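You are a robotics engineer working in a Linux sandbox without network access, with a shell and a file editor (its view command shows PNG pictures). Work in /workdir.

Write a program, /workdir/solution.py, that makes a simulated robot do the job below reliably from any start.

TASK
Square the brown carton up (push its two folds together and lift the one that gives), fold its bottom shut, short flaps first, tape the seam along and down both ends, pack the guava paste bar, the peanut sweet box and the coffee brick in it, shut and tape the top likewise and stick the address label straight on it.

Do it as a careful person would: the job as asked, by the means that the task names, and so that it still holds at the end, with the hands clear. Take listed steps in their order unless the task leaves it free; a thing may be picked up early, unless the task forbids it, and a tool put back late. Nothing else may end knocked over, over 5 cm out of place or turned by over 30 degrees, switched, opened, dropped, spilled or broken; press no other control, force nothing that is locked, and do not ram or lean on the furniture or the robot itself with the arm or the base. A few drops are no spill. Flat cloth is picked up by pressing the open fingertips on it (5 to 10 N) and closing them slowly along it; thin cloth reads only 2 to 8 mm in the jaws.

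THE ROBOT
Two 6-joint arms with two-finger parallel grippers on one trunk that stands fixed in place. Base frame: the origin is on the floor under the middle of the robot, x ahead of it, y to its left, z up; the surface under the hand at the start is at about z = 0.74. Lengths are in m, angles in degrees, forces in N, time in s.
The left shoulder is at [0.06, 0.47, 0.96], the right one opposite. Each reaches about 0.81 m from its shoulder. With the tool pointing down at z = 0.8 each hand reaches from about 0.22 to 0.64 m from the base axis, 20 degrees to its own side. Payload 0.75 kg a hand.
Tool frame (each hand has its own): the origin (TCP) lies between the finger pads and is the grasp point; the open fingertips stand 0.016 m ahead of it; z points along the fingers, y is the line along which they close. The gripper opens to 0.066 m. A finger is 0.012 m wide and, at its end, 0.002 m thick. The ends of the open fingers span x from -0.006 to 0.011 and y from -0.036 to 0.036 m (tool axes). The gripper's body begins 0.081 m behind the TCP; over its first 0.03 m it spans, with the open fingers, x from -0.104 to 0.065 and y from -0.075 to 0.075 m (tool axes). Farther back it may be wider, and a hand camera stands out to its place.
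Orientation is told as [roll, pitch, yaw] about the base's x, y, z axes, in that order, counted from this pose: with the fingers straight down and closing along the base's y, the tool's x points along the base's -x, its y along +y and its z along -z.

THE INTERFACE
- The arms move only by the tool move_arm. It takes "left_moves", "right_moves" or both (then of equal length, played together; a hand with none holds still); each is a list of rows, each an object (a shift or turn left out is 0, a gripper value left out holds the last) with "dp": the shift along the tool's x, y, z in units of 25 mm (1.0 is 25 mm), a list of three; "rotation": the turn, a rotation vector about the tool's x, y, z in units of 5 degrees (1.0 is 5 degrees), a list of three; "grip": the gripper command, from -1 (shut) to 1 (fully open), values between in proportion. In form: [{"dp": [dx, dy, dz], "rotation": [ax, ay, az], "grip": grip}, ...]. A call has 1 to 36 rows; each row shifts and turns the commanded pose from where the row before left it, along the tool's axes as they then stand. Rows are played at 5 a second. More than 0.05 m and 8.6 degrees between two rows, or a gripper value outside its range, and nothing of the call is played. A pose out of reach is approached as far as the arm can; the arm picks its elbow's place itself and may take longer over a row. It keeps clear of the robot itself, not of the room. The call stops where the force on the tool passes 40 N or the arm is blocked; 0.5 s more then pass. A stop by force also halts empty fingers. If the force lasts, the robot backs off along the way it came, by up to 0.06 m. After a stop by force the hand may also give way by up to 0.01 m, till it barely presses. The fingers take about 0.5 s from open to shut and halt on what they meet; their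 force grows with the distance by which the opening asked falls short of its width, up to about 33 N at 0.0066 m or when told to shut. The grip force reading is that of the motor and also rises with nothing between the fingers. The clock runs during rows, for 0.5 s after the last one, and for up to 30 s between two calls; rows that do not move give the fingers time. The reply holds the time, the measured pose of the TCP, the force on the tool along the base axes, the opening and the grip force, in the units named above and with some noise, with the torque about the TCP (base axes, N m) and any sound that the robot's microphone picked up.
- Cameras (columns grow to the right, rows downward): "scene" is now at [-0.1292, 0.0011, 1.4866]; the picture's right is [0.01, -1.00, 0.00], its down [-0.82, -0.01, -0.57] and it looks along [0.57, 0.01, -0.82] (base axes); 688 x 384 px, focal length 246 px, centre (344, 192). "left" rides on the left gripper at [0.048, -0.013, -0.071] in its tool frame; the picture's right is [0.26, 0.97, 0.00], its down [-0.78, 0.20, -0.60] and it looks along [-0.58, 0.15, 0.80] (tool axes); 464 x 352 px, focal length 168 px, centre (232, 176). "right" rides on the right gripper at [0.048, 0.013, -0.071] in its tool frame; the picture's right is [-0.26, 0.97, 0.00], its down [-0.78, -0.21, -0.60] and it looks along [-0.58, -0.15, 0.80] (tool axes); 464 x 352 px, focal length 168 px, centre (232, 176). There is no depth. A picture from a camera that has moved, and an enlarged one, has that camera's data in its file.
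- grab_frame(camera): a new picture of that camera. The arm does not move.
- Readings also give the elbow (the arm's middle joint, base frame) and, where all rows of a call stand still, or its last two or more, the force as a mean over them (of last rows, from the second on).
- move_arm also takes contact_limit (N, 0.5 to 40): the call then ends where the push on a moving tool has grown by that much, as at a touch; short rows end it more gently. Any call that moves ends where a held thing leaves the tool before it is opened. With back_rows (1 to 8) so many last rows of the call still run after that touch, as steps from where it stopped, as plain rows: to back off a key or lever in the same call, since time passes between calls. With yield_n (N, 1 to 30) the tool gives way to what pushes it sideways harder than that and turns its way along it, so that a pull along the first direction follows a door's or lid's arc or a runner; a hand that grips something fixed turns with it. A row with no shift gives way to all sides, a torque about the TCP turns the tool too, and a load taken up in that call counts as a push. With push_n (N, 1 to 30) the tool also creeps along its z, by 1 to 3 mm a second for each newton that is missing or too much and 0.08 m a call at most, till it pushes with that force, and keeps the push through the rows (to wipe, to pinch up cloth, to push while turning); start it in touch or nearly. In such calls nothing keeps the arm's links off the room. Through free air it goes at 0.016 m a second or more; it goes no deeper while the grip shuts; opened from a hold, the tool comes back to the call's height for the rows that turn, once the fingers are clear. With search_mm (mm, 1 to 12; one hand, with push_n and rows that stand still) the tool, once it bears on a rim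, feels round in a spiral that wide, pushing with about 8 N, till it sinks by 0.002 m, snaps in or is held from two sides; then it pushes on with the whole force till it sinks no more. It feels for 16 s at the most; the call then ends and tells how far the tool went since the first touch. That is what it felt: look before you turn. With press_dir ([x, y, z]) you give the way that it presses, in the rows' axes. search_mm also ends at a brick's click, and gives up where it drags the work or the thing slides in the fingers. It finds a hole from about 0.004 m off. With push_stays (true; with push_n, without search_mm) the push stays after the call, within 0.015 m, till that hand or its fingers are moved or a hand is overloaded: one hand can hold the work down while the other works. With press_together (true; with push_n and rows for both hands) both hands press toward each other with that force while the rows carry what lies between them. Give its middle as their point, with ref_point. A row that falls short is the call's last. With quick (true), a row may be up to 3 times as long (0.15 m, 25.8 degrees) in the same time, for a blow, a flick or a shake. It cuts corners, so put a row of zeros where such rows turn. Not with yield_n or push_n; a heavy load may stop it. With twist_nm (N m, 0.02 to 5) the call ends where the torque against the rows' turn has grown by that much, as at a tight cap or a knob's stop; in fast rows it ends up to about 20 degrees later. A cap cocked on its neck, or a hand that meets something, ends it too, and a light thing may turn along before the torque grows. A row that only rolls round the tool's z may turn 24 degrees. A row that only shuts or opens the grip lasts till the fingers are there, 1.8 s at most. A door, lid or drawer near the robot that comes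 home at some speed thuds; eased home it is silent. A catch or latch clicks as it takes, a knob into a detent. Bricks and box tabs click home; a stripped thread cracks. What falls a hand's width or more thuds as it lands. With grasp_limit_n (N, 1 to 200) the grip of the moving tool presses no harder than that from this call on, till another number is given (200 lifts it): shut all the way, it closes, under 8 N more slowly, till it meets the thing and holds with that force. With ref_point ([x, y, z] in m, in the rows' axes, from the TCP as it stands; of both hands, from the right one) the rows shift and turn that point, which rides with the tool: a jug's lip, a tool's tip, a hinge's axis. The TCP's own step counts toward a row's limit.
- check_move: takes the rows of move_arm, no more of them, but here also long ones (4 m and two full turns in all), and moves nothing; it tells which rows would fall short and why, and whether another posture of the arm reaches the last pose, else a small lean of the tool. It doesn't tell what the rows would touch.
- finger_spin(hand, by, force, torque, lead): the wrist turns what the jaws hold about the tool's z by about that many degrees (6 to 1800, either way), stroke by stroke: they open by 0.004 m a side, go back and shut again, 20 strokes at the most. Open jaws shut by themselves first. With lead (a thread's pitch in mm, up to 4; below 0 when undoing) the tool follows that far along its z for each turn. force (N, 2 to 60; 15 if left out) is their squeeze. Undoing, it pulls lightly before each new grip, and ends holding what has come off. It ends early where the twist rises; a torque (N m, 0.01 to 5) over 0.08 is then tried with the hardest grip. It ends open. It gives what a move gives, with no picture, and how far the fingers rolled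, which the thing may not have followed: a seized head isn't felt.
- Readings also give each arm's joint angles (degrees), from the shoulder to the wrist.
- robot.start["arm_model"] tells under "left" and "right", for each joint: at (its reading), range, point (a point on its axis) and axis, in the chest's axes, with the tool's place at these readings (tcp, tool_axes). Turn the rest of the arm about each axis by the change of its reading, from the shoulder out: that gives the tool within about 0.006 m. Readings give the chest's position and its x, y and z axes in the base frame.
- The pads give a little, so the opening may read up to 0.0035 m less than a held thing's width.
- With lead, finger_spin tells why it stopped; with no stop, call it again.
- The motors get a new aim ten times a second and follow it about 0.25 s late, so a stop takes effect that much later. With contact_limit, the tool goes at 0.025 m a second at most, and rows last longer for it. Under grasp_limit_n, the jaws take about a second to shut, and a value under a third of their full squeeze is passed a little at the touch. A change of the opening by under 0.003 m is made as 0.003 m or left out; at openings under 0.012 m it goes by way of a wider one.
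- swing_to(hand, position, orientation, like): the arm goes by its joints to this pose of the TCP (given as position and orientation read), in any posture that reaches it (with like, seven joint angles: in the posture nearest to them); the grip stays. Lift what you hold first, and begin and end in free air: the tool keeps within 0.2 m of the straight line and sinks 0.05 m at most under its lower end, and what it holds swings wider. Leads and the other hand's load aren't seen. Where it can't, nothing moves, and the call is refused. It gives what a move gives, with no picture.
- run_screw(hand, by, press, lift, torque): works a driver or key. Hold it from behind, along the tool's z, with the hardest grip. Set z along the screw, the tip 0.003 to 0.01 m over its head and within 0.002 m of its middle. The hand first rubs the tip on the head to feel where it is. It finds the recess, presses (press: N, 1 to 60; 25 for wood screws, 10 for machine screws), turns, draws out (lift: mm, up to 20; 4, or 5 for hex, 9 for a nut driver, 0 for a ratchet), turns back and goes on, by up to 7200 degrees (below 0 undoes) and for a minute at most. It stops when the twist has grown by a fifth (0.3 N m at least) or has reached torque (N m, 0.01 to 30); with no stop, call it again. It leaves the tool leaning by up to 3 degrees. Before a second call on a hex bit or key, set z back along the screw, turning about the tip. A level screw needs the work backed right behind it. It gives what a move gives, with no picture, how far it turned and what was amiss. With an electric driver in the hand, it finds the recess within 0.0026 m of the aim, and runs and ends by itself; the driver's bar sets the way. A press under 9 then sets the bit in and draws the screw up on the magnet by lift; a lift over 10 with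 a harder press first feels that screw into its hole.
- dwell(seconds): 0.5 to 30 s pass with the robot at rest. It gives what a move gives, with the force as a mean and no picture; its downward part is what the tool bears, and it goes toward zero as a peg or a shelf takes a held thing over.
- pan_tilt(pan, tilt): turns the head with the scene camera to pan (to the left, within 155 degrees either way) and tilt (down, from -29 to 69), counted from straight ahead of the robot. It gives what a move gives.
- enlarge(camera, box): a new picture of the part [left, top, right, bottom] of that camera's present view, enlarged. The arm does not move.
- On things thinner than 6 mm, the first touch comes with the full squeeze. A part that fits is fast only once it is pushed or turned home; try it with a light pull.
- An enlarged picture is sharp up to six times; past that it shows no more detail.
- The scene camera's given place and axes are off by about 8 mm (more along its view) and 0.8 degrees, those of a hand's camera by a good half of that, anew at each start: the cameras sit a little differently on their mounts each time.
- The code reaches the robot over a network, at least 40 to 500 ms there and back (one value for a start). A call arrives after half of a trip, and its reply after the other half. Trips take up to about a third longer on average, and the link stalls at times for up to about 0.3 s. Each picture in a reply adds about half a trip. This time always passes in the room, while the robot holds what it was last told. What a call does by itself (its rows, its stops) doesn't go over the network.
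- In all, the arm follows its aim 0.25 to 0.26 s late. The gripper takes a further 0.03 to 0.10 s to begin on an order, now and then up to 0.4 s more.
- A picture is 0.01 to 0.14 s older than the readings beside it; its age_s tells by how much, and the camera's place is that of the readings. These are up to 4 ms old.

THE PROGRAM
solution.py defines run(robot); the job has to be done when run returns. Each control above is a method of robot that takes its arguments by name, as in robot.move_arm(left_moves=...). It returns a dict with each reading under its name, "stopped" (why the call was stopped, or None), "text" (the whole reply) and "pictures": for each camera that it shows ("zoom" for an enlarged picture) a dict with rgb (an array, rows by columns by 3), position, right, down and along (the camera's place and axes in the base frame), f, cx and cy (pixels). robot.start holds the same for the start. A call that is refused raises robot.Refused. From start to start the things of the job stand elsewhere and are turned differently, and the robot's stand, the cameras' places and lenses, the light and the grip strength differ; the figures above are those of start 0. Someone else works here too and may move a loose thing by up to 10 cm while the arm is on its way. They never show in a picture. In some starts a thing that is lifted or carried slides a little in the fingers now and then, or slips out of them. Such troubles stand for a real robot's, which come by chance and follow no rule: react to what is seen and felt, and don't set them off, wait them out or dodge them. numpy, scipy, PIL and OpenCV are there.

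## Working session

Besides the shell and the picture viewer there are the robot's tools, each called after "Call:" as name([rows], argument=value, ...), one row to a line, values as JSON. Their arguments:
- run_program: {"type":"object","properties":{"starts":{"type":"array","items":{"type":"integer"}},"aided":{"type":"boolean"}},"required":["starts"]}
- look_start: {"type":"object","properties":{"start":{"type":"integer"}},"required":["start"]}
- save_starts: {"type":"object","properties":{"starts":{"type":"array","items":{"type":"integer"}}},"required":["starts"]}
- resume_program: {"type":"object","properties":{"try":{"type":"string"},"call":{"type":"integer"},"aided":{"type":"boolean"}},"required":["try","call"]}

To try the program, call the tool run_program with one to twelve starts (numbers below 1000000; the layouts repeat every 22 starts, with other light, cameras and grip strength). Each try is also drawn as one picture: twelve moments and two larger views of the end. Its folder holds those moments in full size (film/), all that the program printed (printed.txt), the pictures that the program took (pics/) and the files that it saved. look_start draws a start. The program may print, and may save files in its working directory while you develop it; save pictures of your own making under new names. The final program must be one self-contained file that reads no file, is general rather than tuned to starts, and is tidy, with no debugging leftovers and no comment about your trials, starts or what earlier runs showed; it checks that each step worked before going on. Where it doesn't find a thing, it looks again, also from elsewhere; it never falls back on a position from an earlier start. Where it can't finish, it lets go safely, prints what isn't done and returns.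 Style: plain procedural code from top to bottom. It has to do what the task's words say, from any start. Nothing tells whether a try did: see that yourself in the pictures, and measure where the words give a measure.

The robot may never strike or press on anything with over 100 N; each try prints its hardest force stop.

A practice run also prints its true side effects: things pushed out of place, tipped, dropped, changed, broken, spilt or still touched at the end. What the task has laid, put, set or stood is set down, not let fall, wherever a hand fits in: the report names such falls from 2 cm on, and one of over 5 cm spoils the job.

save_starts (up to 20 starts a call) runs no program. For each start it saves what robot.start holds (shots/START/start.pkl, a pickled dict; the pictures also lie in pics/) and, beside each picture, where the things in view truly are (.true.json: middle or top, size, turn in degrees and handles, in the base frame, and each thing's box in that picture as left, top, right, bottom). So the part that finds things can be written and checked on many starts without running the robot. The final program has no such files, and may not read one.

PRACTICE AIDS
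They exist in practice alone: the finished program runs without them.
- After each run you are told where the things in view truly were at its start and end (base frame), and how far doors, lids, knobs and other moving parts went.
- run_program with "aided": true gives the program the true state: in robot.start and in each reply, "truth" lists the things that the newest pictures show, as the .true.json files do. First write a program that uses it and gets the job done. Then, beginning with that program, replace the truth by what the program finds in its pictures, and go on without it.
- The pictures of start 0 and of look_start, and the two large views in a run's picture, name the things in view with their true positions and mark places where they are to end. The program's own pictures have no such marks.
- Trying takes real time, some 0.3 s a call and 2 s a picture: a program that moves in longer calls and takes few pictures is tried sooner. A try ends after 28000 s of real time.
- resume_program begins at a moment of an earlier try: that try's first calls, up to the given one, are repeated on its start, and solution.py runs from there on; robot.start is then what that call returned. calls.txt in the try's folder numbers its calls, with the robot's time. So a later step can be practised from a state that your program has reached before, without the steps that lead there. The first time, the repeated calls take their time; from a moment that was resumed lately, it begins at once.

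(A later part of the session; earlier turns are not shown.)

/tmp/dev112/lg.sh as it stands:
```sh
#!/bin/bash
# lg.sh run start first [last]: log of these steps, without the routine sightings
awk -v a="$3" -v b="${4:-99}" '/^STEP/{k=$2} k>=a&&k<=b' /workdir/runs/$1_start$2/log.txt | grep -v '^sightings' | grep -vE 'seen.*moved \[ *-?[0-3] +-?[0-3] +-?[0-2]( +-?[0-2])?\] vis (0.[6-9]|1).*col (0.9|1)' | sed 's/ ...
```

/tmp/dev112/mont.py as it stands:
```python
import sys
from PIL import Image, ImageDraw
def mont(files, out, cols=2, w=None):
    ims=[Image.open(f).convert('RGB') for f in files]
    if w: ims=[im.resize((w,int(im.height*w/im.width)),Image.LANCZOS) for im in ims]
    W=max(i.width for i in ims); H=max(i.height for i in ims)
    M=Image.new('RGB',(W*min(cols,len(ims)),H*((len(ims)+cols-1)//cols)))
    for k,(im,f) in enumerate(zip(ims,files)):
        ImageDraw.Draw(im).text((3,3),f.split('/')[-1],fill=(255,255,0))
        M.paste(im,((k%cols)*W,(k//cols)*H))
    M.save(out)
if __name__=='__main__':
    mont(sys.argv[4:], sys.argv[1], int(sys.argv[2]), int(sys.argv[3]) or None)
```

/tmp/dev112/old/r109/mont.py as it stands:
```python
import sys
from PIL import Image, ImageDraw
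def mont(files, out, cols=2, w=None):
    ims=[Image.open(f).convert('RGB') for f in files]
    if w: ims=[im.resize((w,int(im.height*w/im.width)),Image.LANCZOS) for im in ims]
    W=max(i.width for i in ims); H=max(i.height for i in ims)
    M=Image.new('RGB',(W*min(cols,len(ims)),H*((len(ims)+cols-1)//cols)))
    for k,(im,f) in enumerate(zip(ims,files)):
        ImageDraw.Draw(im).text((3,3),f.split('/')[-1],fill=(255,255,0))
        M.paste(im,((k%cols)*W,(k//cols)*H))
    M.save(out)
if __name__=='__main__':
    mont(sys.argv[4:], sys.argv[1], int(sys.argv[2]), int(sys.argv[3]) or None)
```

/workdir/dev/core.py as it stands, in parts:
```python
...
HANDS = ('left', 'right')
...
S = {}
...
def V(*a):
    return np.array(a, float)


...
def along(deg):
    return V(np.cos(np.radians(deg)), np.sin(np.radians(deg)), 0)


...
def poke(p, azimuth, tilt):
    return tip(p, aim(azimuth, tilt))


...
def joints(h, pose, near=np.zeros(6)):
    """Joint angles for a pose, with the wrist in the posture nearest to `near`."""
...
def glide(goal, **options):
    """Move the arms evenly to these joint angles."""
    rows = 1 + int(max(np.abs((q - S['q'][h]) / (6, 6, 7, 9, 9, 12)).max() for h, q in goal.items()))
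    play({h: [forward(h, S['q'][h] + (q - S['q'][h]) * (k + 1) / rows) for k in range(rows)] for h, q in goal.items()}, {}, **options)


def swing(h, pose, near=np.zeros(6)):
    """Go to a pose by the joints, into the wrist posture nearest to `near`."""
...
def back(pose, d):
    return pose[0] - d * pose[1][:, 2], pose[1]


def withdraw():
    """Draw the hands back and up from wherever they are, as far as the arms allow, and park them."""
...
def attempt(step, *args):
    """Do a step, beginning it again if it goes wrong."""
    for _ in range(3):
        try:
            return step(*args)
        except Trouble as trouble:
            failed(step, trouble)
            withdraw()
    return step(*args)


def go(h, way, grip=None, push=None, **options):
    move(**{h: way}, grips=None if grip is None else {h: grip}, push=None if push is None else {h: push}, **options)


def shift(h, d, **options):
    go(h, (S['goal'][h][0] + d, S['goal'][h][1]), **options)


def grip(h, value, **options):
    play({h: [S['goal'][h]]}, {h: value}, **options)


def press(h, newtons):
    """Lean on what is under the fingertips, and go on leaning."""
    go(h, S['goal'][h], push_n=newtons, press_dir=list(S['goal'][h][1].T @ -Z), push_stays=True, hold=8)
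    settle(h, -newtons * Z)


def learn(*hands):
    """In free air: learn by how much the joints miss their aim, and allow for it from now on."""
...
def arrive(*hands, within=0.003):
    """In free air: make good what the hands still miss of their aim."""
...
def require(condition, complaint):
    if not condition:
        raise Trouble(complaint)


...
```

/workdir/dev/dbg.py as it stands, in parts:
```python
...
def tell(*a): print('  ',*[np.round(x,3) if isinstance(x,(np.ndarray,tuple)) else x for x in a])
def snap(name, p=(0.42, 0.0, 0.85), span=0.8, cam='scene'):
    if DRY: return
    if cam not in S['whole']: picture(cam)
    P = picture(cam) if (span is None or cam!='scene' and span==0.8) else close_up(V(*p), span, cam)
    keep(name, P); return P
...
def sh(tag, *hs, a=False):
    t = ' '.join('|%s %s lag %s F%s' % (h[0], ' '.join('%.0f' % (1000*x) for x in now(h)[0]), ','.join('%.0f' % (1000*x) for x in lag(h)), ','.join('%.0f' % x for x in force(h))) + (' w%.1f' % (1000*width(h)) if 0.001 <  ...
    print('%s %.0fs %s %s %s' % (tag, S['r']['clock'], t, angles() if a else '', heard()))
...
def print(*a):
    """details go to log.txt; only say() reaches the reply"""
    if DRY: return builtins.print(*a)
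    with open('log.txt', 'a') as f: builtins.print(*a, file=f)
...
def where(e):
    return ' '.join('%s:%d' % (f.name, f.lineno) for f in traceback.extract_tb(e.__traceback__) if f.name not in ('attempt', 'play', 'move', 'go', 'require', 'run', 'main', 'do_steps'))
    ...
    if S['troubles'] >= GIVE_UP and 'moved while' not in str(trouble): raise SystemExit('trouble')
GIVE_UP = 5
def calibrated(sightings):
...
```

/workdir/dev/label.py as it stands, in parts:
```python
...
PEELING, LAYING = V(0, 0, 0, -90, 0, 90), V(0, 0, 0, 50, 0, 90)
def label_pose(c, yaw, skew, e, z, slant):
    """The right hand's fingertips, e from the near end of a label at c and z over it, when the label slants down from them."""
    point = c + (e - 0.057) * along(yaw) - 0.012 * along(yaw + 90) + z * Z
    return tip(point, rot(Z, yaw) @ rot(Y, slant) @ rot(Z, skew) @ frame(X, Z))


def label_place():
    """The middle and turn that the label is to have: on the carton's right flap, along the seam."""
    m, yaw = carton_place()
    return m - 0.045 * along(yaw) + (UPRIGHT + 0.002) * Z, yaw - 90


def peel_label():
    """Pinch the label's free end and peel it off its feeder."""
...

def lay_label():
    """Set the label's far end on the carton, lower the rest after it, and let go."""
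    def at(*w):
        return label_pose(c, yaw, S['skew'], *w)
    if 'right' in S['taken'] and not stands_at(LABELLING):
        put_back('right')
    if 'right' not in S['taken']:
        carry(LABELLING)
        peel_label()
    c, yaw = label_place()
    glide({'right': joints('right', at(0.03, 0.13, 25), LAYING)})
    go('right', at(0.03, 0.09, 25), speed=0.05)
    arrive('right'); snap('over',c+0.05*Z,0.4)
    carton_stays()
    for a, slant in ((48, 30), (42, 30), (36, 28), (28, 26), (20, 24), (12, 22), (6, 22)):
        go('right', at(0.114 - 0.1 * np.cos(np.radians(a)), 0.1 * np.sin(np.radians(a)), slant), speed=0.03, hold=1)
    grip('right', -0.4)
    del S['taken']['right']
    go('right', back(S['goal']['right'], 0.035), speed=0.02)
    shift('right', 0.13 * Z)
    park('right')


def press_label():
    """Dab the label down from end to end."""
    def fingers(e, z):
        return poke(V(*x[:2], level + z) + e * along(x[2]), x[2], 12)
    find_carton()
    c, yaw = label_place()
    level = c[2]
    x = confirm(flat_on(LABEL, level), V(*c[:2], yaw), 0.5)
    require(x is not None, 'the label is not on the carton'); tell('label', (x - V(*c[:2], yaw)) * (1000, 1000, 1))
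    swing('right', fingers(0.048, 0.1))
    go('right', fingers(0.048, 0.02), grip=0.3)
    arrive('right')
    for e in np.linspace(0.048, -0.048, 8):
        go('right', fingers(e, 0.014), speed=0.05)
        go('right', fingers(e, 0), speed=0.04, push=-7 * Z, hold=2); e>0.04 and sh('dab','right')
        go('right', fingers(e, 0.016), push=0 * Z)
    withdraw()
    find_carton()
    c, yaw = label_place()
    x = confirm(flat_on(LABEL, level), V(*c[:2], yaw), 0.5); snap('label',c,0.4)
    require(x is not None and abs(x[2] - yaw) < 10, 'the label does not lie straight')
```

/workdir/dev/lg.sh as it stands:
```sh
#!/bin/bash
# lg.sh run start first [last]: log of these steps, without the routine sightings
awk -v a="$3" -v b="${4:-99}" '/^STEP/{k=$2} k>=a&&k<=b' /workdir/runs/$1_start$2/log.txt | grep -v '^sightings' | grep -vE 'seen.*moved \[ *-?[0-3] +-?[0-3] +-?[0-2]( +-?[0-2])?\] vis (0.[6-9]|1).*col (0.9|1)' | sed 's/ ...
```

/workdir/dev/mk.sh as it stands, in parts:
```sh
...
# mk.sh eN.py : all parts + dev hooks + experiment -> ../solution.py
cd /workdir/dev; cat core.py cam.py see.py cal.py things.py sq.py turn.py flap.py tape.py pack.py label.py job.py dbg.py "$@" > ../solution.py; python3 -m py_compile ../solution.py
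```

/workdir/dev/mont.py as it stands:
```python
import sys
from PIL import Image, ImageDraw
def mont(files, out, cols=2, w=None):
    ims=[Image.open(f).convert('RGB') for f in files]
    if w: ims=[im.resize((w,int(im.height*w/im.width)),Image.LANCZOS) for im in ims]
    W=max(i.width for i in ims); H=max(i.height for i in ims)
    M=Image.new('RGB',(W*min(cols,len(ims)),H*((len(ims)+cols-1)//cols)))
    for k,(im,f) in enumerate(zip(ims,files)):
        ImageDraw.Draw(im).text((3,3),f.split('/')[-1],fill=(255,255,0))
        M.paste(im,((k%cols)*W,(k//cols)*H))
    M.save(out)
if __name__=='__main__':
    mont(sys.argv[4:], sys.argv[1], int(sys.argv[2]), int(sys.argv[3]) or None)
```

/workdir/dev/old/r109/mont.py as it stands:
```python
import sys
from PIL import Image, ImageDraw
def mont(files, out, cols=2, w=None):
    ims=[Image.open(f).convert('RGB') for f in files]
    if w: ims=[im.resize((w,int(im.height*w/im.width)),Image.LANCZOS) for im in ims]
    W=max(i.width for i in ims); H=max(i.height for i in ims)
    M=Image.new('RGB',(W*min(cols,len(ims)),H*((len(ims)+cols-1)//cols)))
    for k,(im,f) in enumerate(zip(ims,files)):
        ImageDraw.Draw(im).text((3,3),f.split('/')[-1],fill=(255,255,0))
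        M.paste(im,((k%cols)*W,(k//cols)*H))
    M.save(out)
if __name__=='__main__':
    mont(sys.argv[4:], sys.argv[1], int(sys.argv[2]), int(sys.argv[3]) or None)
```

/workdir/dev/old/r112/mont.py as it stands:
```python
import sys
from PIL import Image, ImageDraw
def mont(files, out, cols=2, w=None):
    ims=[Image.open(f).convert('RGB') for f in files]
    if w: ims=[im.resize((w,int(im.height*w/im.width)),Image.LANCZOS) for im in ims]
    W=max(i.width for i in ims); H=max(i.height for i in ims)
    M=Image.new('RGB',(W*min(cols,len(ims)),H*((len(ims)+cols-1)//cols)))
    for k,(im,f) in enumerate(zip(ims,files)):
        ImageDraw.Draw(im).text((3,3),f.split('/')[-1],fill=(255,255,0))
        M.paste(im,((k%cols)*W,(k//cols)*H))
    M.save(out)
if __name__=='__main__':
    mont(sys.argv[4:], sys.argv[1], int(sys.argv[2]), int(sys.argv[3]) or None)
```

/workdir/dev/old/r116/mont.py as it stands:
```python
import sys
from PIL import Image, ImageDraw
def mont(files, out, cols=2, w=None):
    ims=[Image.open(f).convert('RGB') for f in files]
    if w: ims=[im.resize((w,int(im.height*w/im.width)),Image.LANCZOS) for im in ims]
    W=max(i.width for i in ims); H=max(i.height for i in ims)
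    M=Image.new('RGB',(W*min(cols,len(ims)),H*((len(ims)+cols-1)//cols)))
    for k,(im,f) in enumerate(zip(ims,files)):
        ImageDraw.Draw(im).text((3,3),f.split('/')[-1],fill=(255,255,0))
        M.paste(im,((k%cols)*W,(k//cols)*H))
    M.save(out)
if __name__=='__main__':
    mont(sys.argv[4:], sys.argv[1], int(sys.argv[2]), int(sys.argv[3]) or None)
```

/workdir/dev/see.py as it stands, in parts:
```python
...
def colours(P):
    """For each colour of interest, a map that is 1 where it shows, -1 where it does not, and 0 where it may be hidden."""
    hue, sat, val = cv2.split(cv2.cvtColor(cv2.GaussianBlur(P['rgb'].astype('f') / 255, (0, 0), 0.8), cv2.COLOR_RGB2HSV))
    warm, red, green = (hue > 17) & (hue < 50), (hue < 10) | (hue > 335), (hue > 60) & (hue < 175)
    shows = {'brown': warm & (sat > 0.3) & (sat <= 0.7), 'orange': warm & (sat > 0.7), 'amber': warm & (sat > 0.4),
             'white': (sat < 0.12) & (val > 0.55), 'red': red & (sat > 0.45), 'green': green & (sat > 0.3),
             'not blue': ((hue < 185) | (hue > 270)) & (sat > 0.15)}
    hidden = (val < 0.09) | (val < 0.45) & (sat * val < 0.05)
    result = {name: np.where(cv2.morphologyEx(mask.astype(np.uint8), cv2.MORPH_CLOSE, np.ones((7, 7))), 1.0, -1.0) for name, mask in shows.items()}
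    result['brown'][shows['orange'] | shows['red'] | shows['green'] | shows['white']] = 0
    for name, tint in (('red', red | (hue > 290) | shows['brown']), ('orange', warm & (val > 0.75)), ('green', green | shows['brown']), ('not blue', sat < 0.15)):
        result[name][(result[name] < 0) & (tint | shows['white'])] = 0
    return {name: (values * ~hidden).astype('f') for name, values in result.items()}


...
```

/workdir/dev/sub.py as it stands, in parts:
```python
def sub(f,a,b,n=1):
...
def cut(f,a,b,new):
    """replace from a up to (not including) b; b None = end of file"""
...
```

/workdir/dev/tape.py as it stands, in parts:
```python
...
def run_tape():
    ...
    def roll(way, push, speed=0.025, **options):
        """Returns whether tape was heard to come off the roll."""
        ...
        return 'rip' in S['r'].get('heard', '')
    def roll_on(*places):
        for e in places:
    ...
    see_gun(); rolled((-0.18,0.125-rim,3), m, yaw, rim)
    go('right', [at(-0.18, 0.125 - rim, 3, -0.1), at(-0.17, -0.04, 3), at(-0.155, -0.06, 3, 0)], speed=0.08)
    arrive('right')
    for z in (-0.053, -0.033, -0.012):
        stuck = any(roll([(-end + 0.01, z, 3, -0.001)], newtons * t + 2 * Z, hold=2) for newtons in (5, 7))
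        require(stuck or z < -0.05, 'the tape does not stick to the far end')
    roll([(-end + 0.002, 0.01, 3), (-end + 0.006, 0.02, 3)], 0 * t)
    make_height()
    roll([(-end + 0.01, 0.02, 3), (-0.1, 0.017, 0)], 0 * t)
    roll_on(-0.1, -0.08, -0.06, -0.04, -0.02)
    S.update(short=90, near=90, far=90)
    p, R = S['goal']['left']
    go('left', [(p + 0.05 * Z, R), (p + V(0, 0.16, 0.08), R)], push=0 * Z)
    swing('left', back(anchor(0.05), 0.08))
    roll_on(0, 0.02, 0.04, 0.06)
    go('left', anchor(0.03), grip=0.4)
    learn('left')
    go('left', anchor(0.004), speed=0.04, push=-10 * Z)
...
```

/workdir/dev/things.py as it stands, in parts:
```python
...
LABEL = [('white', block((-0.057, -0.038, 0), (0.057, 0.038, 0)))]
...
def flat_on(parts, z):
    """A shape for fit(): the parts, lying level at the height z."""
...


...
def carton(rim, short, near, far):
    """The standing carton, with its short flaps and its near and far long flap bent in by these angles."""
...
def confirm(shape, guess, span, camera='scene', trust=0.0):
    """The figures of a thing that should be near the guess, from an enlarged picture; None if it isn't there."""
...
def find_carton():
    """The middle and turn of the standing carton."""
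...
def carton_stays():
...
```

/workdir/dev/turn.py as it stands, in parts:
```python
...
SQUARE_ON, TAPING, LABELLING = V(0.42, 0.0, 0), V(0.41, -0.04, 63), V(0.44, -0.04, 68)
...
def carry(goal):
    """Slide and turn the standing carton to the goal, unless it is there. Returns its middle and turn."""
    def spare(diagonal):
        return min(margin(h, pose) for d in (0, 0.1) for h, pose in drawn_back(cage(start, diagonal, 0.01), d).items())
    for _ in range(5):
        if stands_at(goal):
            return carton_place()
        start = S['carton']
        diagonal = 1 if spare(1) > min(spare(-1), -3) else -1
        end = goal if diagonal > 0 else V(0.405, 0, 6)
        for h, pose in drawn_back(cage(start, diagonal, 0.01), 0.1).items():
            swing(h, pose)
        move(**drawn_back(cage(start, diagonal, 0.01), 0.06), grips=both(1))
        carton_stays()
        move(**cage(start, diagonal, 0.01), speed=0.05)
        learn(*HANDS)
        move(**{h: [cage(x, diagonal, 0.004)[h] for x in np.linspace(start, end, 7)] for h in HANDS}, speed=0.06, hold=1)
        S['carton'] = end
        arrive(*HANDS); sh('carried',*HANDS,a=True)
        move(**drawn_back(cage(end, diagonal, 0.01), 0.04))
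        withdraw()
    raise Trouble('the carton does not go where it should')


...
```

```bash
cd /workdir/dev; sed -i "s/c=T\['brown carton'\]; o\['carton'\]=col(\(.*\))$/c=T.get('brown carton',{'centre':[.45,.08]}); o['carton']=col(\1)/" k70.py; python3 k70.py 2>&1 | grep -v Warn
```

```text
0 [231. 223. 214.]  31 0.50> 32 0.46 | 356 0.64>354 0.62 |  25 0.62> 26 0.59 | 150 0.33>158 0.35 |   0 0.00>213 0.07
1 [233. 229. 220.]  34 0.52> 34 0.49 |   2 0.76>  1 0.74 |  27 0.80> 27 0.79 | 107 0.53>110 0.51 | 210 0.01>223 0.07
2 [247. 237. 229.]  31 0.53> 33 0.49 |   1 0.68>  0 0.65 |  24 0.72> 25 0.70 | 115 0.26>128 0.27 |  60 0.01>204 0.06
3 [253. 246. 236.]  35 0.46> 36 0.42 | 359 0.72>357 0.71 |  26 0.72> 26 0.70 | 135 0.51>139 0.53 |  40 0.01>214 0.06
4 [242. 233. 219.]  32 0.57> 33 0.52 |   4 0.67>  2 0.63 |  29 0.76> 30 0.73 |  96 0.52>102 0.49 |  44 0.04>212 0.06
5 [243. 238. 232.]  34 0.46> 35 0.43 |   1 0.67>  0 0.66 |  29 0.73> 30 0.72 | 110 0.44>114 0.42 | 320 0.01>228 0.04
6 [255. 253. 249.]  36 0.43> 36 0.42 | 357 0.71>357 0.71 |  27 0.60> 27 0.59 | 136 0.53>137 0.53 |   0 0.01>265 0.02
7 [255. 255. 255.]  39 0.44> 39 0.44 | 359 0.72>359 0.72 |  36 0.72> 36 0.72 | 125 0.53>125 0.53 |   0 0.00>240 0.00
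8 [255. 243. 225.]  31 0.58> 32 0.53 |   4 0.67>  2 0.62 |  25 0.77> 26 0.73 |  90 0.47> 98 0.42 |  60 0.02>214 0.10
9 [231. 225. 219.]  31 0.48> 32 0.45 | 359 0.43>356 0.41 |  24 0.66> 24 0.64 | 117 0.27>126 0.27 |  25 0.02>213 0.03
10 [246. 243. 235.]  32 0.54> 32 0.52 | 354 0.26>347 0.25 |  28 0.50> 28 0.48 | 189 0.18>196 0.22 | nan nan>nan nan
11 [249. 248. 237.]  39 0.45> 39 0.42 |   5 0.59>  3 0.57 |  36 0.73> 36 0.72 |  97 0.52> 99 0.50 |  51 0.01>236 0.03
12 [231. 229. 224.]  38 0.44> 38 0.42 | 359 0.59>358 0.59 |  28 0.65> 28 0.64 | 132 0.41>135 0.41 |   0 0.00>222 0.03
13 [214. 212. 208.]  36 0.44> 36 0.42 |   0 0.60>359 0.60 |  35 0.69> 36 0.69 | 116 0.40>119 0.39 | nan nan>nan nan
14 [232. 231. 226.]  37 0.43> 37 0.42 |   2 0.56>  1 0.55 |  36 0.71> 36 0.71 | 120 0.34>123 0.34 | 180 0.00>226 0.03
15 [255. 255. 254.]  35 0.42> 35 0.42 | 344 0.35>343 0.35 |  29 0.53> 29 0.53 | 185 0.30>186 0.31 |   0 0.00>240 0.00
16 [248. 248. 241.]  38 0.44> 37 0.43 |   1 0.58>359 0.58 |  32 0.56> 31 0.55 | 110 0.37>113 0.35 | nan nan>nan nan
17 [253. 249. 244.]  33 0.49> 34 0.48 |   1 0.41>359 0.39 |  23 0.65> 23 0.64 | 119 0.27>125 0.28 |   0 0.00>208 0.04
18 [238. 236. 231.]  34 0.48> 34 0.47 | 358 0.63>357 0.63 |  28 0.66> 28 0.65 | 126 0.37>130 0.37 |   0 0.00>224 0.03
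19 [247. 242. 235.]  34 0.50> 34 0.47 |   1 0.68>  0 0.67 |  30 0.75> 31 0.73 | 105 0.41>109 0.39 |  20 0.01>218 0.04
20 [216. 218. 207.]  35 0.53> 33 0.51 |   1 0.77>  0 0.76 |  32 0.76> 31 0.75 | 115 0.48>117 0.45 | 102 0.02>235 0.04
21 [248. 244. 239.]  38 0.44> 39 0.42 |   2 0.53>  1 0.51 |  37 0.73> 37 0.72 |  98 0.42>101 0.41 |  43 0.03>190 0.01
41 [255. 237. 216.]  30 0.59> 32 0.51 |   3 0.70>  0 0.65 |  26 0.81> 27 0.77 |  82 0.52> 92 0.47 |  37 0.06>210 0.10
44 [200. 194. 183.]  31 0.56> 31 0.52 |   0 0.76>359 0.75 |  26 0.78> 27 0.76 | 104 0.54>109 0.51 |  40 0.02>217 0.06
45 [219. 222. 219.]  35 0.48> 34 0.48 |   2 0.50>  1 0.50 |  30 0.69> 29 0.69 | 113 0.35>112 0.34 | 198 0.04>220 0.04
46 [244. 230. 230.]  27 0.54> 31 0.51 |   2 0.71>  2 0.69 |  22 0.70> 24 0.68 | 134 0.25>141 0.30 | 347 0.04>200 0.03
47 [238. 222. 208.]  32 0.55> 35 0.48 |   4 0.56>  0 0.50 |  30 0.72> 33 0.68 |  86 0.29>107 0.24 |  18 0.07>221 0.06
48 [251. 248. 238.]  36 0.49> 36 0.47 |   4 0.60>  2 0.58 |  35 0.72> 35 0.70 |  95 0.45> 98 0.42 |  36 0.02>237 0.03
49 [230. 235. 223.]  37 0.51> 34 0.50 |   3 0.68>  1 0.66 |  29 0.75> 28 0.74 | 105 0.40>107 0.36 | nan nan>nan nan
50 [255. 255. 253.]  38 0.45> 38 0.45 |   3 0.42>  2 0.41 |  26 0.65> 26 0.64 | 109 0.35>110 0.35 | 180 0.00>221 0.01
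51 [253. 251. 243.]  35 0.51> 35 0.49 |   1 0.59>360 0.57 |  27 0.69> 27 0.68 |  97 0.46> 99 0.44 | nan nan>nan nan
52 [255. 247. 231.]  31 0.57> 32 0.52 |   1 0.60>358 0.58 |  24 0.77> 25 0.75 |  98 0.36>108 0.31 |  30 0.04>227 0.06
53 [233. 226. 217.]  32 0.53> 33 0.50 |   0 0.49>357 0.48 |  25 0.65> 25 0.63 | 155 0.30>163 0.32 |  30 0.03>218 0.04
54 [232. 221. 205.]  32 0.54> 33 0.48 |   2 0.77>  1 0.74 |  26 0.76> 27 0.73 | 102 0.34>117 0.29 |  30 0.07>223 0.05
55 [245. 239. 234.]  34 0.49> 35 0.46 |   0 0.65>359 0.64 |  32 0.71> 32 0.69 | 115 0.40>119 0.38 | 320 0.01>221 0.04
56 [231. 224. 212.]  33 0.55> 34 0.51 |   4 0.61>  2 0.58 |  24 0.76> 25 0.74 |  94 0.41>101 0.37 | nan nan>nan nan
57 [243. 233. 220.]  32 0.54> 33 0.49 |   1 0.73>360 0.70 |  31 0.75> 32 0.73 | 106 0.50>112 0.47 |  49 0.04>203 0.05
58 [255. 255. 255.]  36 0.48> 36 0.48 |   2 0.64>  2 0.64 |  36 0.72> 36 0.72 | 105 0.45>105 0.45 |   0 0.00>240 0.00
59 [245. 239. 227.]  34 0.52> 34 0.49 |   1 0.81>360 0.80 |  28 0.62> 28 0.59 | 119 0.36>127 0.37 |  80 0.01>218 0.06
60 [251. 235. 224.]  31 0.56> 33 0.51 |   2 0.65>360 0.61 |  24 0.76> 26 0.73 |  94 0.42>104 0.39 |  20 0.04>210 0.07
61 [244. 250. 254.]  35 0.38> 34 0.40 | 355 0.59>356 0.60 |  32 0.75> 31 0.76 | 135 0.39>131 0.37 | nan nan>nan nan
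62 [230. 227. 221.]  34 0.49> 34 0.47 |   0 0.64>359 0.63 |  24 0.74> 24 0.73 | 113 0.35>117 0.33 | 180 0.00>217 0.04
```

```bash
cd /workdir/dev; W=200 ./lg.sh 122 41 13 | head -30; ls ../runs/122_start41/ | tail -32 | grep png | tr '\n' ' '; W=200 ./lg.sh 122 42 13 | head -30;  W=200 ./lg.sh 122 43 13 | head -30
```

```text
STEP 13 #536 777s laying the label on [[0.4118760976421249, -0.040519582515805355, 60.7468002072172], 0.1025, 90, 90, 90, [0.5101442163375434, -0.3152688473151075, 12.00867871104597]]
carried 789s |l 359 72 830 lag 2,2,1 F-2,2,2 |r 515 -155 833 lag -2,1,-0 F-12,-4,2 in[441, -42, 748] -23.0 
 seen white1 scene [ 565 -427 0] moved [-34 70 0] vis 0.10 col 0.04 spilt 0.12
 seen white1 scene [ 547 -450 87] moved [-51 46 87] vis 0.24 col 0.46 spilt 0.07
 seen white1 right [ 603 -495 3] moved [5 0 3] vis 1.00 col 1.00 spilt 0.01
 skew 25 3.1483079320835827
 seen stays white1 scene [ 612 -473 5] moved [10 22 3] vis 0.68 col 0.50 spilt 0.20
TROUBLE #565 809s something was moved while the hand was on its way | lay_label:1522 peel_label:1503 stays:732
at 809s |l 388 528 1098 lag -2,-1,-0 F-2,-1,-2 |r 506 -541 839 lag -2,2,-0 F2,-2,-1 w35.9 
 seen white1 scene [ 546 -449 89] moved [-53 48 89] vis 0.23 col 0.48 spilt 0.08
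 seen white1 scene [ 548 -451 86] moved [-50 45 86] vis 0.25 col 0.47 spilt 0.10
 seen white1 right [ 604 -495 3] moved [ -7 -13 3] vis 0.61 col 0.99 spilt 0.07
 skew 25 3.0708739542180297
 seen stays white1 scene [ 612 -474 6] moved [ 8 21 3] vis 0.70 col 0.51 spilt 0.16
TROUBLE #584 826s something was moved while the hand was on its way | lay_label:1522 peel_label:1503 stays:732
at 826s |l 388 528 1099 lag -2,-1,-0 F-1,-0,-0 |r 505 -538 838 lag 1,-1,2 F2,-0,2 w35.9 
 seen white1 scene [ 547 -450 88] moved [-52 47 88] vis 0.24 col 0.47 spilt 0.09
 seen white1 scene [ 549 -451 85] moved [-50 45 85] vis 0.26 col 0.49 spilt 0.08
 seen white1 right [ 603 -493 3] moved [ -7 -12 18] vis 0.60 col 0.98 spilt 0.02
 seen white1 right [ 603 -496 2] moved [ 0 -2 0] vis 0.59 col 0.99 spilt 0.01
 skew 25 3.1634621295286536
 seen stays white1 scene [ 613 -474 4] moved [10 21 1] vis 0.70 col 0.52 spilt 0.21
TROUBLE #602 842s something was moved while the hand was on its way | lay_label:1522 peel_label:1503 stays:732
at 842s |l 388 528 1099 lag -2,-1,-0 F-1,-0,0 |r 506 -538 838 lag -1,-1,1 F-4,3,3 w35.9 
 seen white1 scene [ 566 -425 7] moved [-33 72 7] vis 0.09 col 0.03 spilt 0.11
 seen white1 scene [ 549 -451 84] moved [-50 45 84] vis 0.25 col 0.47 spilt 0.10
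 seen white1 right [ 603 -495 3] moved [ -7 -13 18] vis 0.62 col 0.99 spilt 0.04
 skew 25 2.947086056185185
 seen stays white1 scene [ 612 -475 6] moved [ 9 19 3] vis 0.71 col 0.50 spilt 0.13
ABORT step 13 Trouble('something was moved while the hand was on its way') lay_label:1522 peel_label:1503 stays:732
s25_taped.png s26_poor_white1.png s27_poor_white1.png s28_poor_white1.png s29_trouble.png s30_poor_white1.png s31_poor_white1.png s32_poor_white1.png s33_trouble.png s34_poor_white1.png s35_poor_white1.png s36_poor_white1.png s37_trouble.png s38_poor_white1.png s39_poor_white1.png s40_poor_white1.png STEP 13 #537 784s laying the label on [[0.4034842561836555, -0.03790937684088963, 64.02512267893248], 0.1025, 90, 90, 90, [0.4534908350807707, -0.2757003532297808, 1.7756089775983743]]
carried 798s |l 364 76 830 lag -3,-2,0 F-4,4,1 |r 516 -155 832 lag -3,1,1 F5,-1,2 in[436, -40, 748] -24.0 
 seen white1 scene [ 527 -428 0] moved [4 0 0] vis 0.99 col 1.00 spilt 0.01
 skew 30 12.172337126274016
shut 819s |r 466 -448 822 lag 4,1,3 F-7,-2,3 w1.4 
 seen white1 scene [ 551 -423 -1] moved [23 5 0] vis 0.77 col 0.02 spilt 0.00
 seen stays brown5 scene [442 -40 66] moved [0 0 0] vis 0.54 col 0.96 spilt 0.00
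STEP 14 #588 851s pressing the label down [[0.44213377173025165, -0.040103531607980844, 66.50145289792488], 0.1025, 90, 90, 90, [0.4534908350807707, -0.2757003532297808, 1.7756089775983743]]
 seen white1 scene [ 724 -227 -10] moved [ 300 -146 14] vis 0.00 col 0.00 spilt 0.00
TROUBLE #590 851s the label is not on the carton | press_label:1545
at 851s |l 388 528 1099 lag -2,-0,-0 F-1,-2,0 |r 386 -528 1098 lag -0,1,0 F2,0,-4 w20.4 
 seen white1 scene [ 774 -209 -141] moved [ 349 -128 -117] vis 0.00 col 0.00 spilt 0.00
TROUBLE #593 851s the label is not on the carton | press_label:1545
at 851s |l 388 528 1099 lag -2,-0,-0 F-1,-2,0 |r 386 -528 1098 lag -0,1,0 F2,0,-4 w20.4 
 seen white1 scene [655 -89 -91] moved [230 -8 -67] vis 0.92 col 0.87 spilt 0.15
 label [230.427 -7.881 -66.889]
 !reach right [ 0.5776 -0.1826 0.9145] [ 32. 63. 16. -11. 108. 121.]
 !reach right [ 0.6542 -0.1339 0.8797] [ 32. 67. 16. -10. 104. 121.]
 !reach right [ 0.6542 -0.1339 0.8797] [ 32. 67. 16. -10. 104. 121.]
 !reach right [ 0.6542 -0.1339 0.8797] [ 32. 67. 16. -10. 104. 121.]
 !reach right [ 0.6542 -0.1339 0.8737] [ 32. 68. 16. -10. 103. 121.]
 !reach right [ 0.6542 -0.1339 0.8667] [ 32. 68. 16. -10. 102. 122.]
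dab 862s |r 560 -194 840 lag 94,60,19 F-2,-2,0 w43.3 
 !reach right [ 0.6542 -0.1339 0.8757] [ 32. 68. 16. -10. 103. 121.]
 !reach right [ 0.6543 -0.127 0.8747] [ 33. 68. 16. -10. 103. 122.]
 !reach right [ 0.6544 -0.1202 0.8667] [ 33. 68. 16. -10. 103. 122.]
 !reach right [ 0.6544 -0.1202 0.8757] [ 33. 68. 16. -10. 103. 122.]
 !reach right [ 0.6545 -0.1133 0.8747] [ 34. 68. 16. -10. 103. 123.]
 !reach right [ 0.6546 -0.1065 0.8667] [ 34. 68. 16. -10. 103. 123.]
 !reach right [ 0.6546 -0.1065 0.8757] [ 34. 68. 16. -10. 103. 123.]
STEP 13 #567 921s laying the label on [[0.4052310350993567, -0.037033394324548816, 61.67554644666894], 0.1025, 90, 90, 90, [0.4985201236109803, -0.3301565660594922, 1.1319363755793905]]
carried 937s |l 362 73 829 lag -0,0,1 F-1,-1,-1 |r 513 -154 832 lag 0,-0,1 F-10,-3,1 in[435, -38, 748] -22.0 
 seen white1 scene [ 574 -481 0] moved [4 0 0] vis 0.99 col 1.00 spilt 0.00
 skew 25 7.70044680962053
shut 961s |r 513 -499 825 lag 3,-0,1 F-8,2,9 
 seen white1 scene [ 598 -497 0] moved [ 23 -16 1] vis 0.67 col 0.01 spilt 0.00
 seen stays brown5 scene [437 -43 67] moved [-2 -2 -1] vis 0.53 col 0.95 spilt 0.00
STEP 14 #617 998s pressing the label down [[0.4385591606377313, -0.04038448536583494, 68.01770489284235], 0.1025, 90, 90, 90, [0.4985201236109803, -0.3301565660594922, 1.1319363755793905]]
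 seen white1 scene [ 770 -61 -139] moved [ 349 21 -117] vis 0.00 col 0.00 spilt 0.00
TROUBLE #619 998s the label is not on the carton | press_label:1545
at 998s |l 387 528 1098 lag -1,-0,0 F-0,-1,-0 |r 386 -528 1099 lag -0,0,-1 F1,0,-5 w20.1 
 seen white1 scene [ 699 -199 -116] moved [ 276 -117 -95] vis 0.00 col 0.00 spilt 0.00
TROUBLE #622 998s the label is not on the carton | press_label:1545
at 998s |l 387 528 1098 lag -1,-0,0 F-0,-1,-0 |r 386 -528 1099 lag -0,0,-1 F1,0,-5 w20.1 
 seen white1 scene [700 -69 -95] moved [279 12 -73] vis 0.00 col 0.00 spilt 0.00
TROUBLE #625 998s the label is not on the carton | press_label:1545
at 998s |l 387 528 1098 lag -1,-0,0 F-0,-1,-0 |r 386 -528 1099 lag -0,0,-1 F1,0,-5 w20.1 
 seen white1 scene [ 697 -43 -117] moved [276 38 -95] vis 0.00 col 0.00 spilt 0.00
ABORT step 14 Trouble('the label is not on the carton') press_label:1545
```

```bash
cd /workdir/dev; R=../runs/122_start41; python3 mont.py /tmp/m.png 3 600 $R/s26_poor_white1.png $R/s28_poor_white1.png $R/s29_trouble.png ../runs/122_start42/*over.png ../runs/122_start42/*peeled.png  ../runs/122_start43/*over.png; python3 -c "
import cv2,numpy as np
for f in ('s26_poor_white1','s28_poor_white1'):
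    im=cv2.imread('$R/'+f+'.png')[...,::-1]; v=im[140:240,280:400].reshape(-1,3); v=v[v.min(1)>140]; print(np.percentile(v,[10,50,90],axis=0))
"
```

```text
[[205.9 190.  181. ]
 [247.  226.  207. ]
 [255.  237.  222. ]]
[[214.  200.  191.1]
 [254.  234.  215. ]
 [255.  242.  227. ]]
```

View /tmp/m.png

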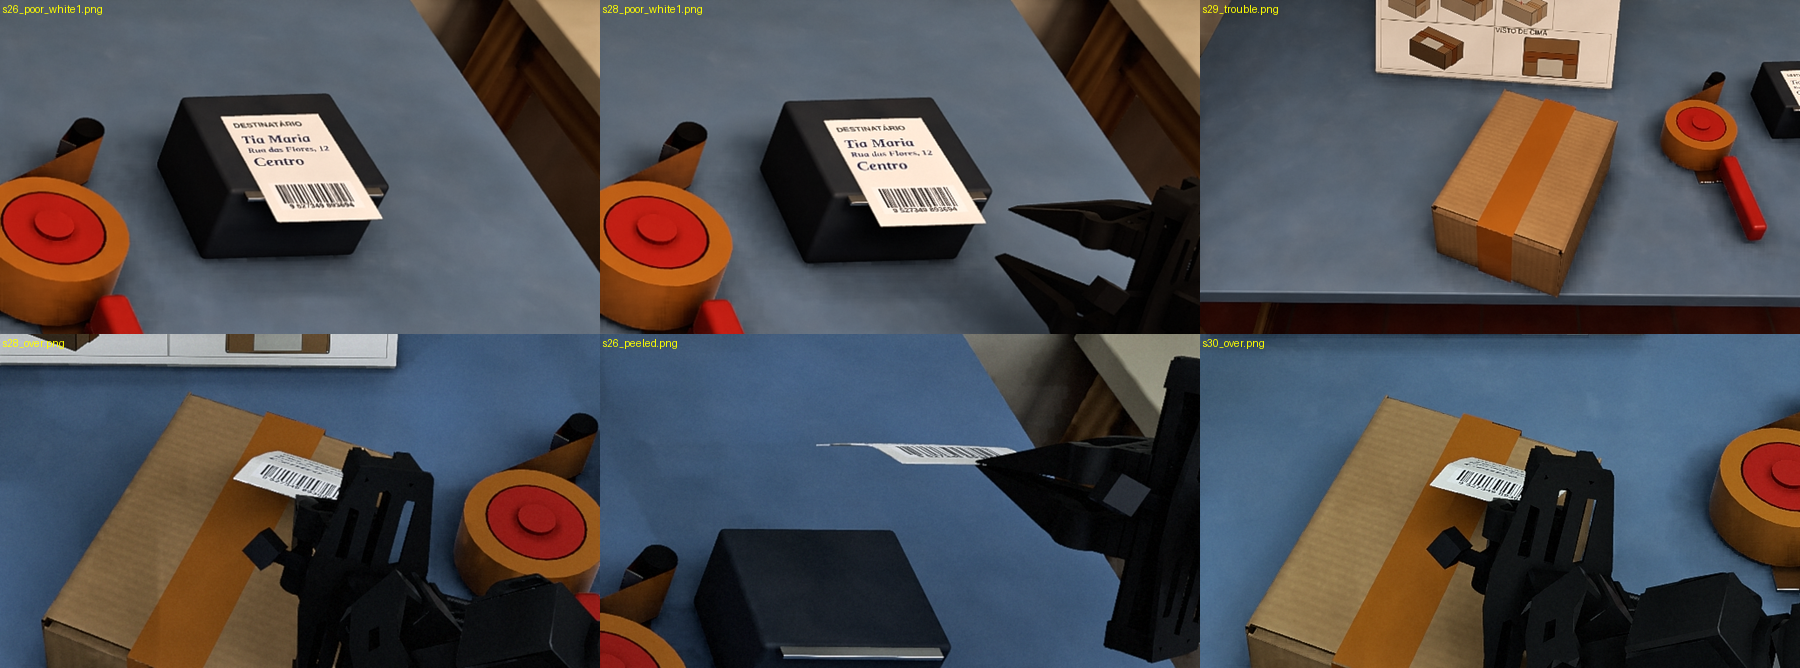

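```bash
cd /workdir/dev; cat > k71.py <<'E'
exec(open('/workdir/dev/off.py').read())
def hsv(c): return cv2.cvtColor(np.float32([[c]])/255,cv2.COLOR_RGB2HSV)[0,0]
seen={}
for f in sorted(glob.glob('../runs/1[12]*/s*_taped.png')):
    s=int(f.split('start')[1].split('/')[0]); seen[s]=f
out=[]
for s,f in seen.items():
    im=cv2.GaussianBlur(cv2.imread(f)[...,::-1].astype('f'),(0,0),1); h,sa,v=cv2.split(cv2.cvtColor(im/255,cv2.COLOR_RGB2HSV))
    tb=np.median(im[(h>195)&(h<240)&(v>0.2)],0)
    c=np.zeros(h.shape,bool); c[60:330,200:490]=1; w=c&(h>15)&(h<55)&(sa>0.25)&(v>0.3)
    lo,hi=np.percentile(sa[w],[30,92]); card=np.median(im[w&(abs(sa-lo)<0.03)],0); tp=np.median(im[w&(abs(sa-hi)<0.03)],0)
    out.append((s,tb,card,tp))
std=np.median([o[1]/o[1].mean() for o in out],0); print(std)
for s,tb,card,tp in sorted(out,key=lambda o:hsv(o[2])[1]):
    g=std/tb; g/=g[1]
    print(s,'table %3.0f %.2f'%tuple(hsv(tb)[:2]),' | '.join('%3.0f %.2f>%3.0f %.2f'%(*hsv(v)[:2],*hsv(v*g)[:2]) for v in (card,tp)),g)
E
python3 k71.py
```

```text
[0.79 1.   1.21]
6 table 210 0.36  35 0.46> 34 0.47 |  31 0.80> 31 0.80 [1.02 1.   0.99]
42 table 213 0.46  33 0.46> 30 0.55 |  30 0.82> 27 0.85 [1.1  1.   0.91]
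13 table 210 0.40  36 0.46> 33 0.51 |  31 0.82> 29 0.83 [1.06 1.   0.97]
43 table 210 0.45  37 0.46> 31 0.55 |  31 0.85> 28 0.88 [1.12 1.   0.94]
15 table 213 0.37  33 0.46> 34 0.48 |  31 0.78> 31 0.79 [1.   1.   0.97]
12 table 209 0.41  36 0.47> 32 0.52 |  31 0.84> 29 0.86 [1.07 1.   0.97]
14 table 210 0.36  35 0.48> 34 0.49 |  31 0.83> 31 0.83 [1.01 1.   1.  ]
16 table 207 0.35  37 0.48> 34 0.48 |  32 0.81> 31 0.81 [1.03 1.   1.03]
5 table 214 0.36  32 0.49> 34 0.50 |  29 0.81> 30 0.81 [0.98 1.   0.97]
18 table 211 0.39  33 0.50> 32 0.53 |  29 0.82> 28 0.83 [1.03 1.   0.97]
7 table 208 0.32  36 0.50> 36 0.48 |  31 0.84> 31 0.83 [0.99 1.   1.03]
21 table 205 0.28  36 0.50> 37 0.45 |  32 0.84> 32 0.83 [0.97 1.   1.07]
3 table 212 0.36  33 0.51> 33 0.52 |  29 0.84> 29 0.85 [1.   1.   0.98]
19 table 212 0.33  33 0.51> 35 0.50 |  29 0.83> 30 0.82 [0.97 1.   1.  ]
11 table 204 0.27  36 0.51> 37 0.45 |  32 0.85> 32 0.83 [0.97 1.   1.08]
17 table 212 0.34  32 0.51> 33 0.51 |  29 0.82> 29 0.82 [0.98 1.   0.99]
0 table 214 0.35  30 0.51> 33 0.52 |  28 0.83> 29 0.83 [0.98 1.   0.97]
9 table 214 0.38  30 0.52> 31 0.55 |  28 0.84> 28 0.85 [1.01 1.   0.95]
20 table 205 0.35  34 0.55> 31 0.55 |  29 0.86> 28 0.86 [1.04 1.   1.04]
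1 table 208 0.30  33 0.55> 34 0.52 |  29 0.87> 29 0.86 [0.97 1.   1.04]
2 table 212 0.33  30 0.56> 31 0.55 |  27 0.85> 28 0.85 [0.97 1.   1.  ]
4 table 206 0.30  32 0.58> 31 0.55 |  28 0.86> 28 0.85 [0.98 1.   1.06]
10 table 209 0.26  30 0.59> 33 0.53 |  27 0.86> 29 0.84 [0.94 1.   1.06]
8 table 206 0.27  31 0.60> 32 0.55 |  27 0.87> 28 0.85 [0.96 1.   1.08]
41 table 212 0.20  28 0.62> 33 0.53 |  26 0.90> 30 0.87 [0.88 1.   1.09]
```

```bash
cd /workdir/dev; for s in 5 15 3 41 42 43; do echo "== $s"; W=200 ./lg.sh 122 $s 5 5 | grep -E 'gun|roll (-1[0-4]|-80)|TROUBLE|seam' | grep -v seen | head -14; done
```

```text
== 5
 seam [-0.003 -0. ] 0.39200002
 gun [ 4.787 -0.737 0.739 -1.107 -2.29 0.633] [0.876 0.88 0.095]
 roll -126,-53,3 at -122,0,-49 F -11,11,-3 w22.1 HEARD rip
 roll -126,-33,3 at -118,2,-21 F -0,-11,-10 w22.1 HEARD rip
 roll -126,-12,3 at -117,2,-0 F 0,-11,-10 w22.1 HEARD rip
 roll -130,20,3 at -128,2,28 F 7,-13,-12 w21.8 HEARD rip
 roll -100,17,0 at -112,0,15 F -10,16,6 w21.8 
 roll -100,12,0 at -118,-3,8 F -9,13,8 w21.8 
 roll -100,12,0 at -119,-2,7 F -10,10,8 w21.8 
 roll -100,12,0 at -123,-9,-5 F -8,7,1 w21.8 HEARD rip
TROUBLE #223 330s the roller is not on the carton | tape:1336 run_tape:1292 roll_on:1271
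 seam [-0.004 -0. ] 0.3580002
 gun [ 7.116 -1.178 -3.813 -1.555 0.415 -0.218] [0.861 0.882 0.088]
 roll -126,-53,3 at -119,4,-48 F -10,9,-3 w22.1 HEARD rip
== 15
 seam [-0.003 -0. ] 0.39200002
 gun [ 7.425 -0.181 -1.155 -3.099 0.361 -1.597] [0.833 0.854 0.118]
 roll -126,-53,3 at -115,7,-43 F -11,15,-0 w22.4 
 roll -126,-53,3 at -104,9,-42 F -9,6,-5 w23.1 HEARD rip
 roll -126,-33,3 at -103,10,-14 F 1,-8,-9 w23.3 HEARD rip
 roll -126,-12,3 at -102,9,4 F 3,-12,-10 w23.1 
 roll -126,-12,3 at -97,13,8 F -0,-7,-2 w23.1 HEARD rip
 roll -130,20,3 at -126,4,31 F 7,-15,-12 w22.2 
 roll -100,17,0 at -104,3,14 F -8,17,4 w22.1 
 roll -100,12,0 at -114,-1,4 F -7,10,3 w22.2 
 roll -100,12,0 at -114,-6,-10 F -8,10,2 w22.2 
 roll -100,12,0 at -114,-6,-26 F -9,13,1 w22.2 
TROUBLE #247 385s the roller is not on the carton | tape:1336 run_tape:1292 roll_on:1271
 seam [-0.004 -0. ] 0.36027175
== 3
 seam [-0.002 -0.4 ] 0.39442003
 gun [ 6.581 0.323 1.212 -1.161 -1.816 -0.544] [0.865 0.902 0.07 ]
 roll -126,-53,3 at -120,3,-50 F -12,15,-1 w22.5 HEARD rip
 roll -126,-33,3 at -113,4,-24 F -1,-9,-10 w22.5 HEARD rip
 roll -126,-12,3 at -111,5,-3 F 2,-12,-10 w22.7 HEARD rip
 roll -130,20,3 at -128,3,26 F 7,-13,-11 w21.8 
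 roll -100,17,0 at -103,4,13 F -6,12,-0 w21.8 
 roll -100,12,0 at -99,5,13 F -7,10,11 w21.8 HEARD rip
 roll -80,12,0 at -81,4,12 F -6,10,10 w21.8 HEARD rip
 gun back [ 4.435 1.438 -0.493]
== 41
 seam [-0.001 0.4 ] 0.3947551
 gun [ 9.011 -0.313 0. -1.07 0.588 -0.153] [0.861 0.901 0.087]
 roll -126,-53,3 at -121,3,-45 F -12,15,-2 w21.9 HEARD rip
 roll -126,-33,3 at -116,6,-16 F 0,-10,-10 w22.1 HEARD rip
 roll -126,-12,3 at -115,6,5 F 1,-10,-8 w22.1 HEARD rip
 roll -130,20,3 at -132,2,30 F -1,-0,-3 w21.9 
 roll -100,17,0 at -110,1,15 F -9,17,4 w21.9 
 roll -100,12,0 at -102,3,13 F -7,12,9 w21.9 
 roll -100,12,0 at -101,3,13 F -6,10,11 w21.9 
 roll -100,12,0 at -102,4,13 F -6,11,11 w21.9 
 roll -80,12,0 at -85,4,13 F -6,8,11 w21.9 HEARD rip
 gun back [17.224 -8.866 -8.38 ]
== 42
 seam [-0.004 -0. ] 0.39288497
 gun [ 8.936 -0.71 0.051 -2.143 -0.516 -1.289] [0.817 0.874 0.091]
 roll -126,-53,3 at -112,4,-50 F -11,14,-2 w23.1 HEARD rip
 roll -126,-33,3 at -111,4,-27 F -1,-7,-10 w23.1 HEARD rip
 roll -126,-12,3 at -111,3,-4 F 1,-13,-10 w23.1 HEARD rip
 roll -130,20,3 at -125,3,23 F 6,-12,-12 w22.0 
 roll -100,17,0 at -97,3,14 F -3,6,-5 w22.0 
 roll -100,12,0 at -91,5,12 F -6,12,9 w21.9 HEARD rip
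 roll -80,12,0 at -75,4,12 F -5,10,9 w21.9 HEARD rip
 gun back [ 2.566 -2.558 -1.662]
== 43
 seam [-0.003 -0. ] 0.3876524
 gun [ 7.577 -0.002 7.036 -2.023 -2.316 -0.7 ] [0.829 0.822 0.076]
 roll -126,-53,3 at -124,2,-47 F -11,8,-4 w22.0 HEARD rip
 roll -126,-33,3 at -118,4,-25 F 1,-11,-10 w22.0 HEARD rip
 roll -126,-12,3 at -115,3,-2 F 2,-13,-11 w22.0 HEARD rip
 roll -130,20,3 at -129,3,25 F 8,-15,-13 w21.7 
 roll -100,17,0 at -103,3,13 F -9,17,5 w21.7 
 roll -100,12,0 at -99,3,10 F -7,11,11 w21.7 HEARD rip
 roll -80,12,0 at -79,3,10 F -6,11,11 w21.7 HEARD rip
 gun back [ 3.788 -3.693 -2.174]
```

```bash
cd /workdir/dev; cat sub.py; python3 - <<'E'
from sub import *
sub('see.py',"'white': (sat < 0.12) & (val > 0.55)","'white': (sat < np.where(blue, 0.12, 0.24)) & (val > 0.55)")
sub('see.py',"""    warm, red, green = (hue > 17) & (hue < 50), (hue < 10) | (hue > 335), (hue > 60) & (hue < 175)""","""    warm, red, green, blue = (hue > 17) & (hue < 50), (hue < 10) | (hue > 335), (hue > 60) & (hue < 175), (hue > 185) & (hue < 270)""")
sub('see.py',"((hue < 185) | (hue > 270)) & (sat > 0.15)","~blue & (sat > 0.15)")
sub('tape.py',"""    roll([(-end + 0.01, 0.02, 3), (-0.1, 0.017, 0)], 0 * t)
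    roll_on(-0.1, -0.08,""","""    roll([(-end + 0.01, 0.023, 3), (-0.098, 0.023, 0)], 2 * t)
    roll_on(-0.098, -0.08,""")
cut('label.py','def lay_label():','def press_label():','''def label_on_carton():
    """The middle and turn of the label that lies on the carton."""
    find_carton()
    c, yaw = label_place()
    x = confirm(flat_on(LABEL, c[2]), V(*c[:2], yaw), 0.5); x is None or tell('label', (x - V(*c[:2], yaw)) * (1000, 1000, 1)); snap('label',c,0.4)
    require(x is not None and np.linalg.norm(x[:2] - c[:2]) < 0.04, 'the label is not on the carton')
    require(abs(x[2] - yaw) < 10, 'the label does not lie straight')
    return V(*x[:2], c[2]), x[2]


def lay_label():
    """Set the label's far end on the carton, lower the rest after it, and hold it down while the gluey fingers let go."""
    def at(*w):
        return label_pose(c, yaw, S['skew'], *w)
    def anchor(z):
        return poke(c + 0.02 * along(yaw) + z * Z, yaw - 80, 50)
    if 'right' not in S['taken']:
        carry(LABELLING)
        peel_label()
    find_carton()
    c, yaw = label_place()
    glide({'right': joints('right', at(0.03, 0.13, 25), LAYING)})
    go('right', at(0.03, 0.09, 25), speed=0.05)
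    arrive('right'); snap('over',c+0.05*Z,0.4)
    carton_stays()
    for a, slant in ((48, 30), (42, 30), (36, 28), (28, 26), (20, 24), (12, 22), (6, 22)):
        go('right', at(0.114 - 0.1 * np.cos(np.radians(a)), 0.1 * np.sin(np.radians(a)), slant), speed=0.03, hold=1)
    swing('left', back(anchor(0.06), 0.1)); snap('down',c,0.4)
    go('left', anchor(0.03), grip=0)
    learn('left')
    go('left', anchor(0.004), speed=0.04, push=-5 * Z)
    press('left', 8); sh('anchored',*HANDS); snap('anchored',c,0.4)
    grip('right', -0.4)
    del S['taken']['right']
    go('right', back(S['goal']['right'], 0.04), speed=0.02); sh('off',*HANDS); snap('off',c,0.4)
    shift('right', 0.13 * Z)
    go('left', anchor(0.04), speed=0.05, push=0 * Z)
    withdraw()


''')
s=open('label.py').read(); s=s[:s.index('def press_label():')]+'''def press_label():
    """Dab the label down from end to end."""
    def fingers(e, z):
        return poke(c + e * along(yaw) + z * Z, yaw, 12)
    c, yaw = label_on_carton()
    swing('right', fingers(0.048, 0.1))
    go('right', fingers(0.048, 0.02), grip=0.3)
    arrive('right')
    for e in np.linspace(0.048, -0.048, 8):
        go('right', fingers(e, 0.014), speed=0.05)
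        go('right', fingers(e, 0), speed=0.04, push=-7 * Z, hold=2); e>0.04 and sh('dab','right')
        go('right', fingers(e, 0.016), push=0 * Z)
    withdraw()
    label_on_carton()
'''; open('label.py','w').write(s)
sub('dbg.py','GIVE_UP = 5','GIVE_UP = 12')
sub('core.py','for _ in range(3):\n        try:','for _ in range(5):\n        try:')
E
sed -n '/^def lay_label/,/^def press_label/p' label.py | tail -5; ./res.sh 'do_steps(13)' 122:41:13 122:42:13 122:43:13 122:5:13
```

```text
def sub(f,a,b,n=1):
    s=open(f).read(); assert s.count(a)>=1,(f,a); open(f,'w').write(s.replace(a,b) if n==0 else s.replace(a,b,n))
def cut(f,a,b,new):
    """replace from a up to (not including) b; b None = end of file"""
    s=open(f).read(); i=s.index(a); j=len(s) if b is None else s.index(b,i+1); open(f,'w').write(s[:i]+new+s[j:])
    go('left', anchor(0.04), speed=0.05, push=0 * Z)
    withdraw()


def press_label():122_start41 call 536 (777 s)
122_start42 call 537 (784 s)
122_start43 call 567 (921 s)
122_start5 call 588 (868 s)
```

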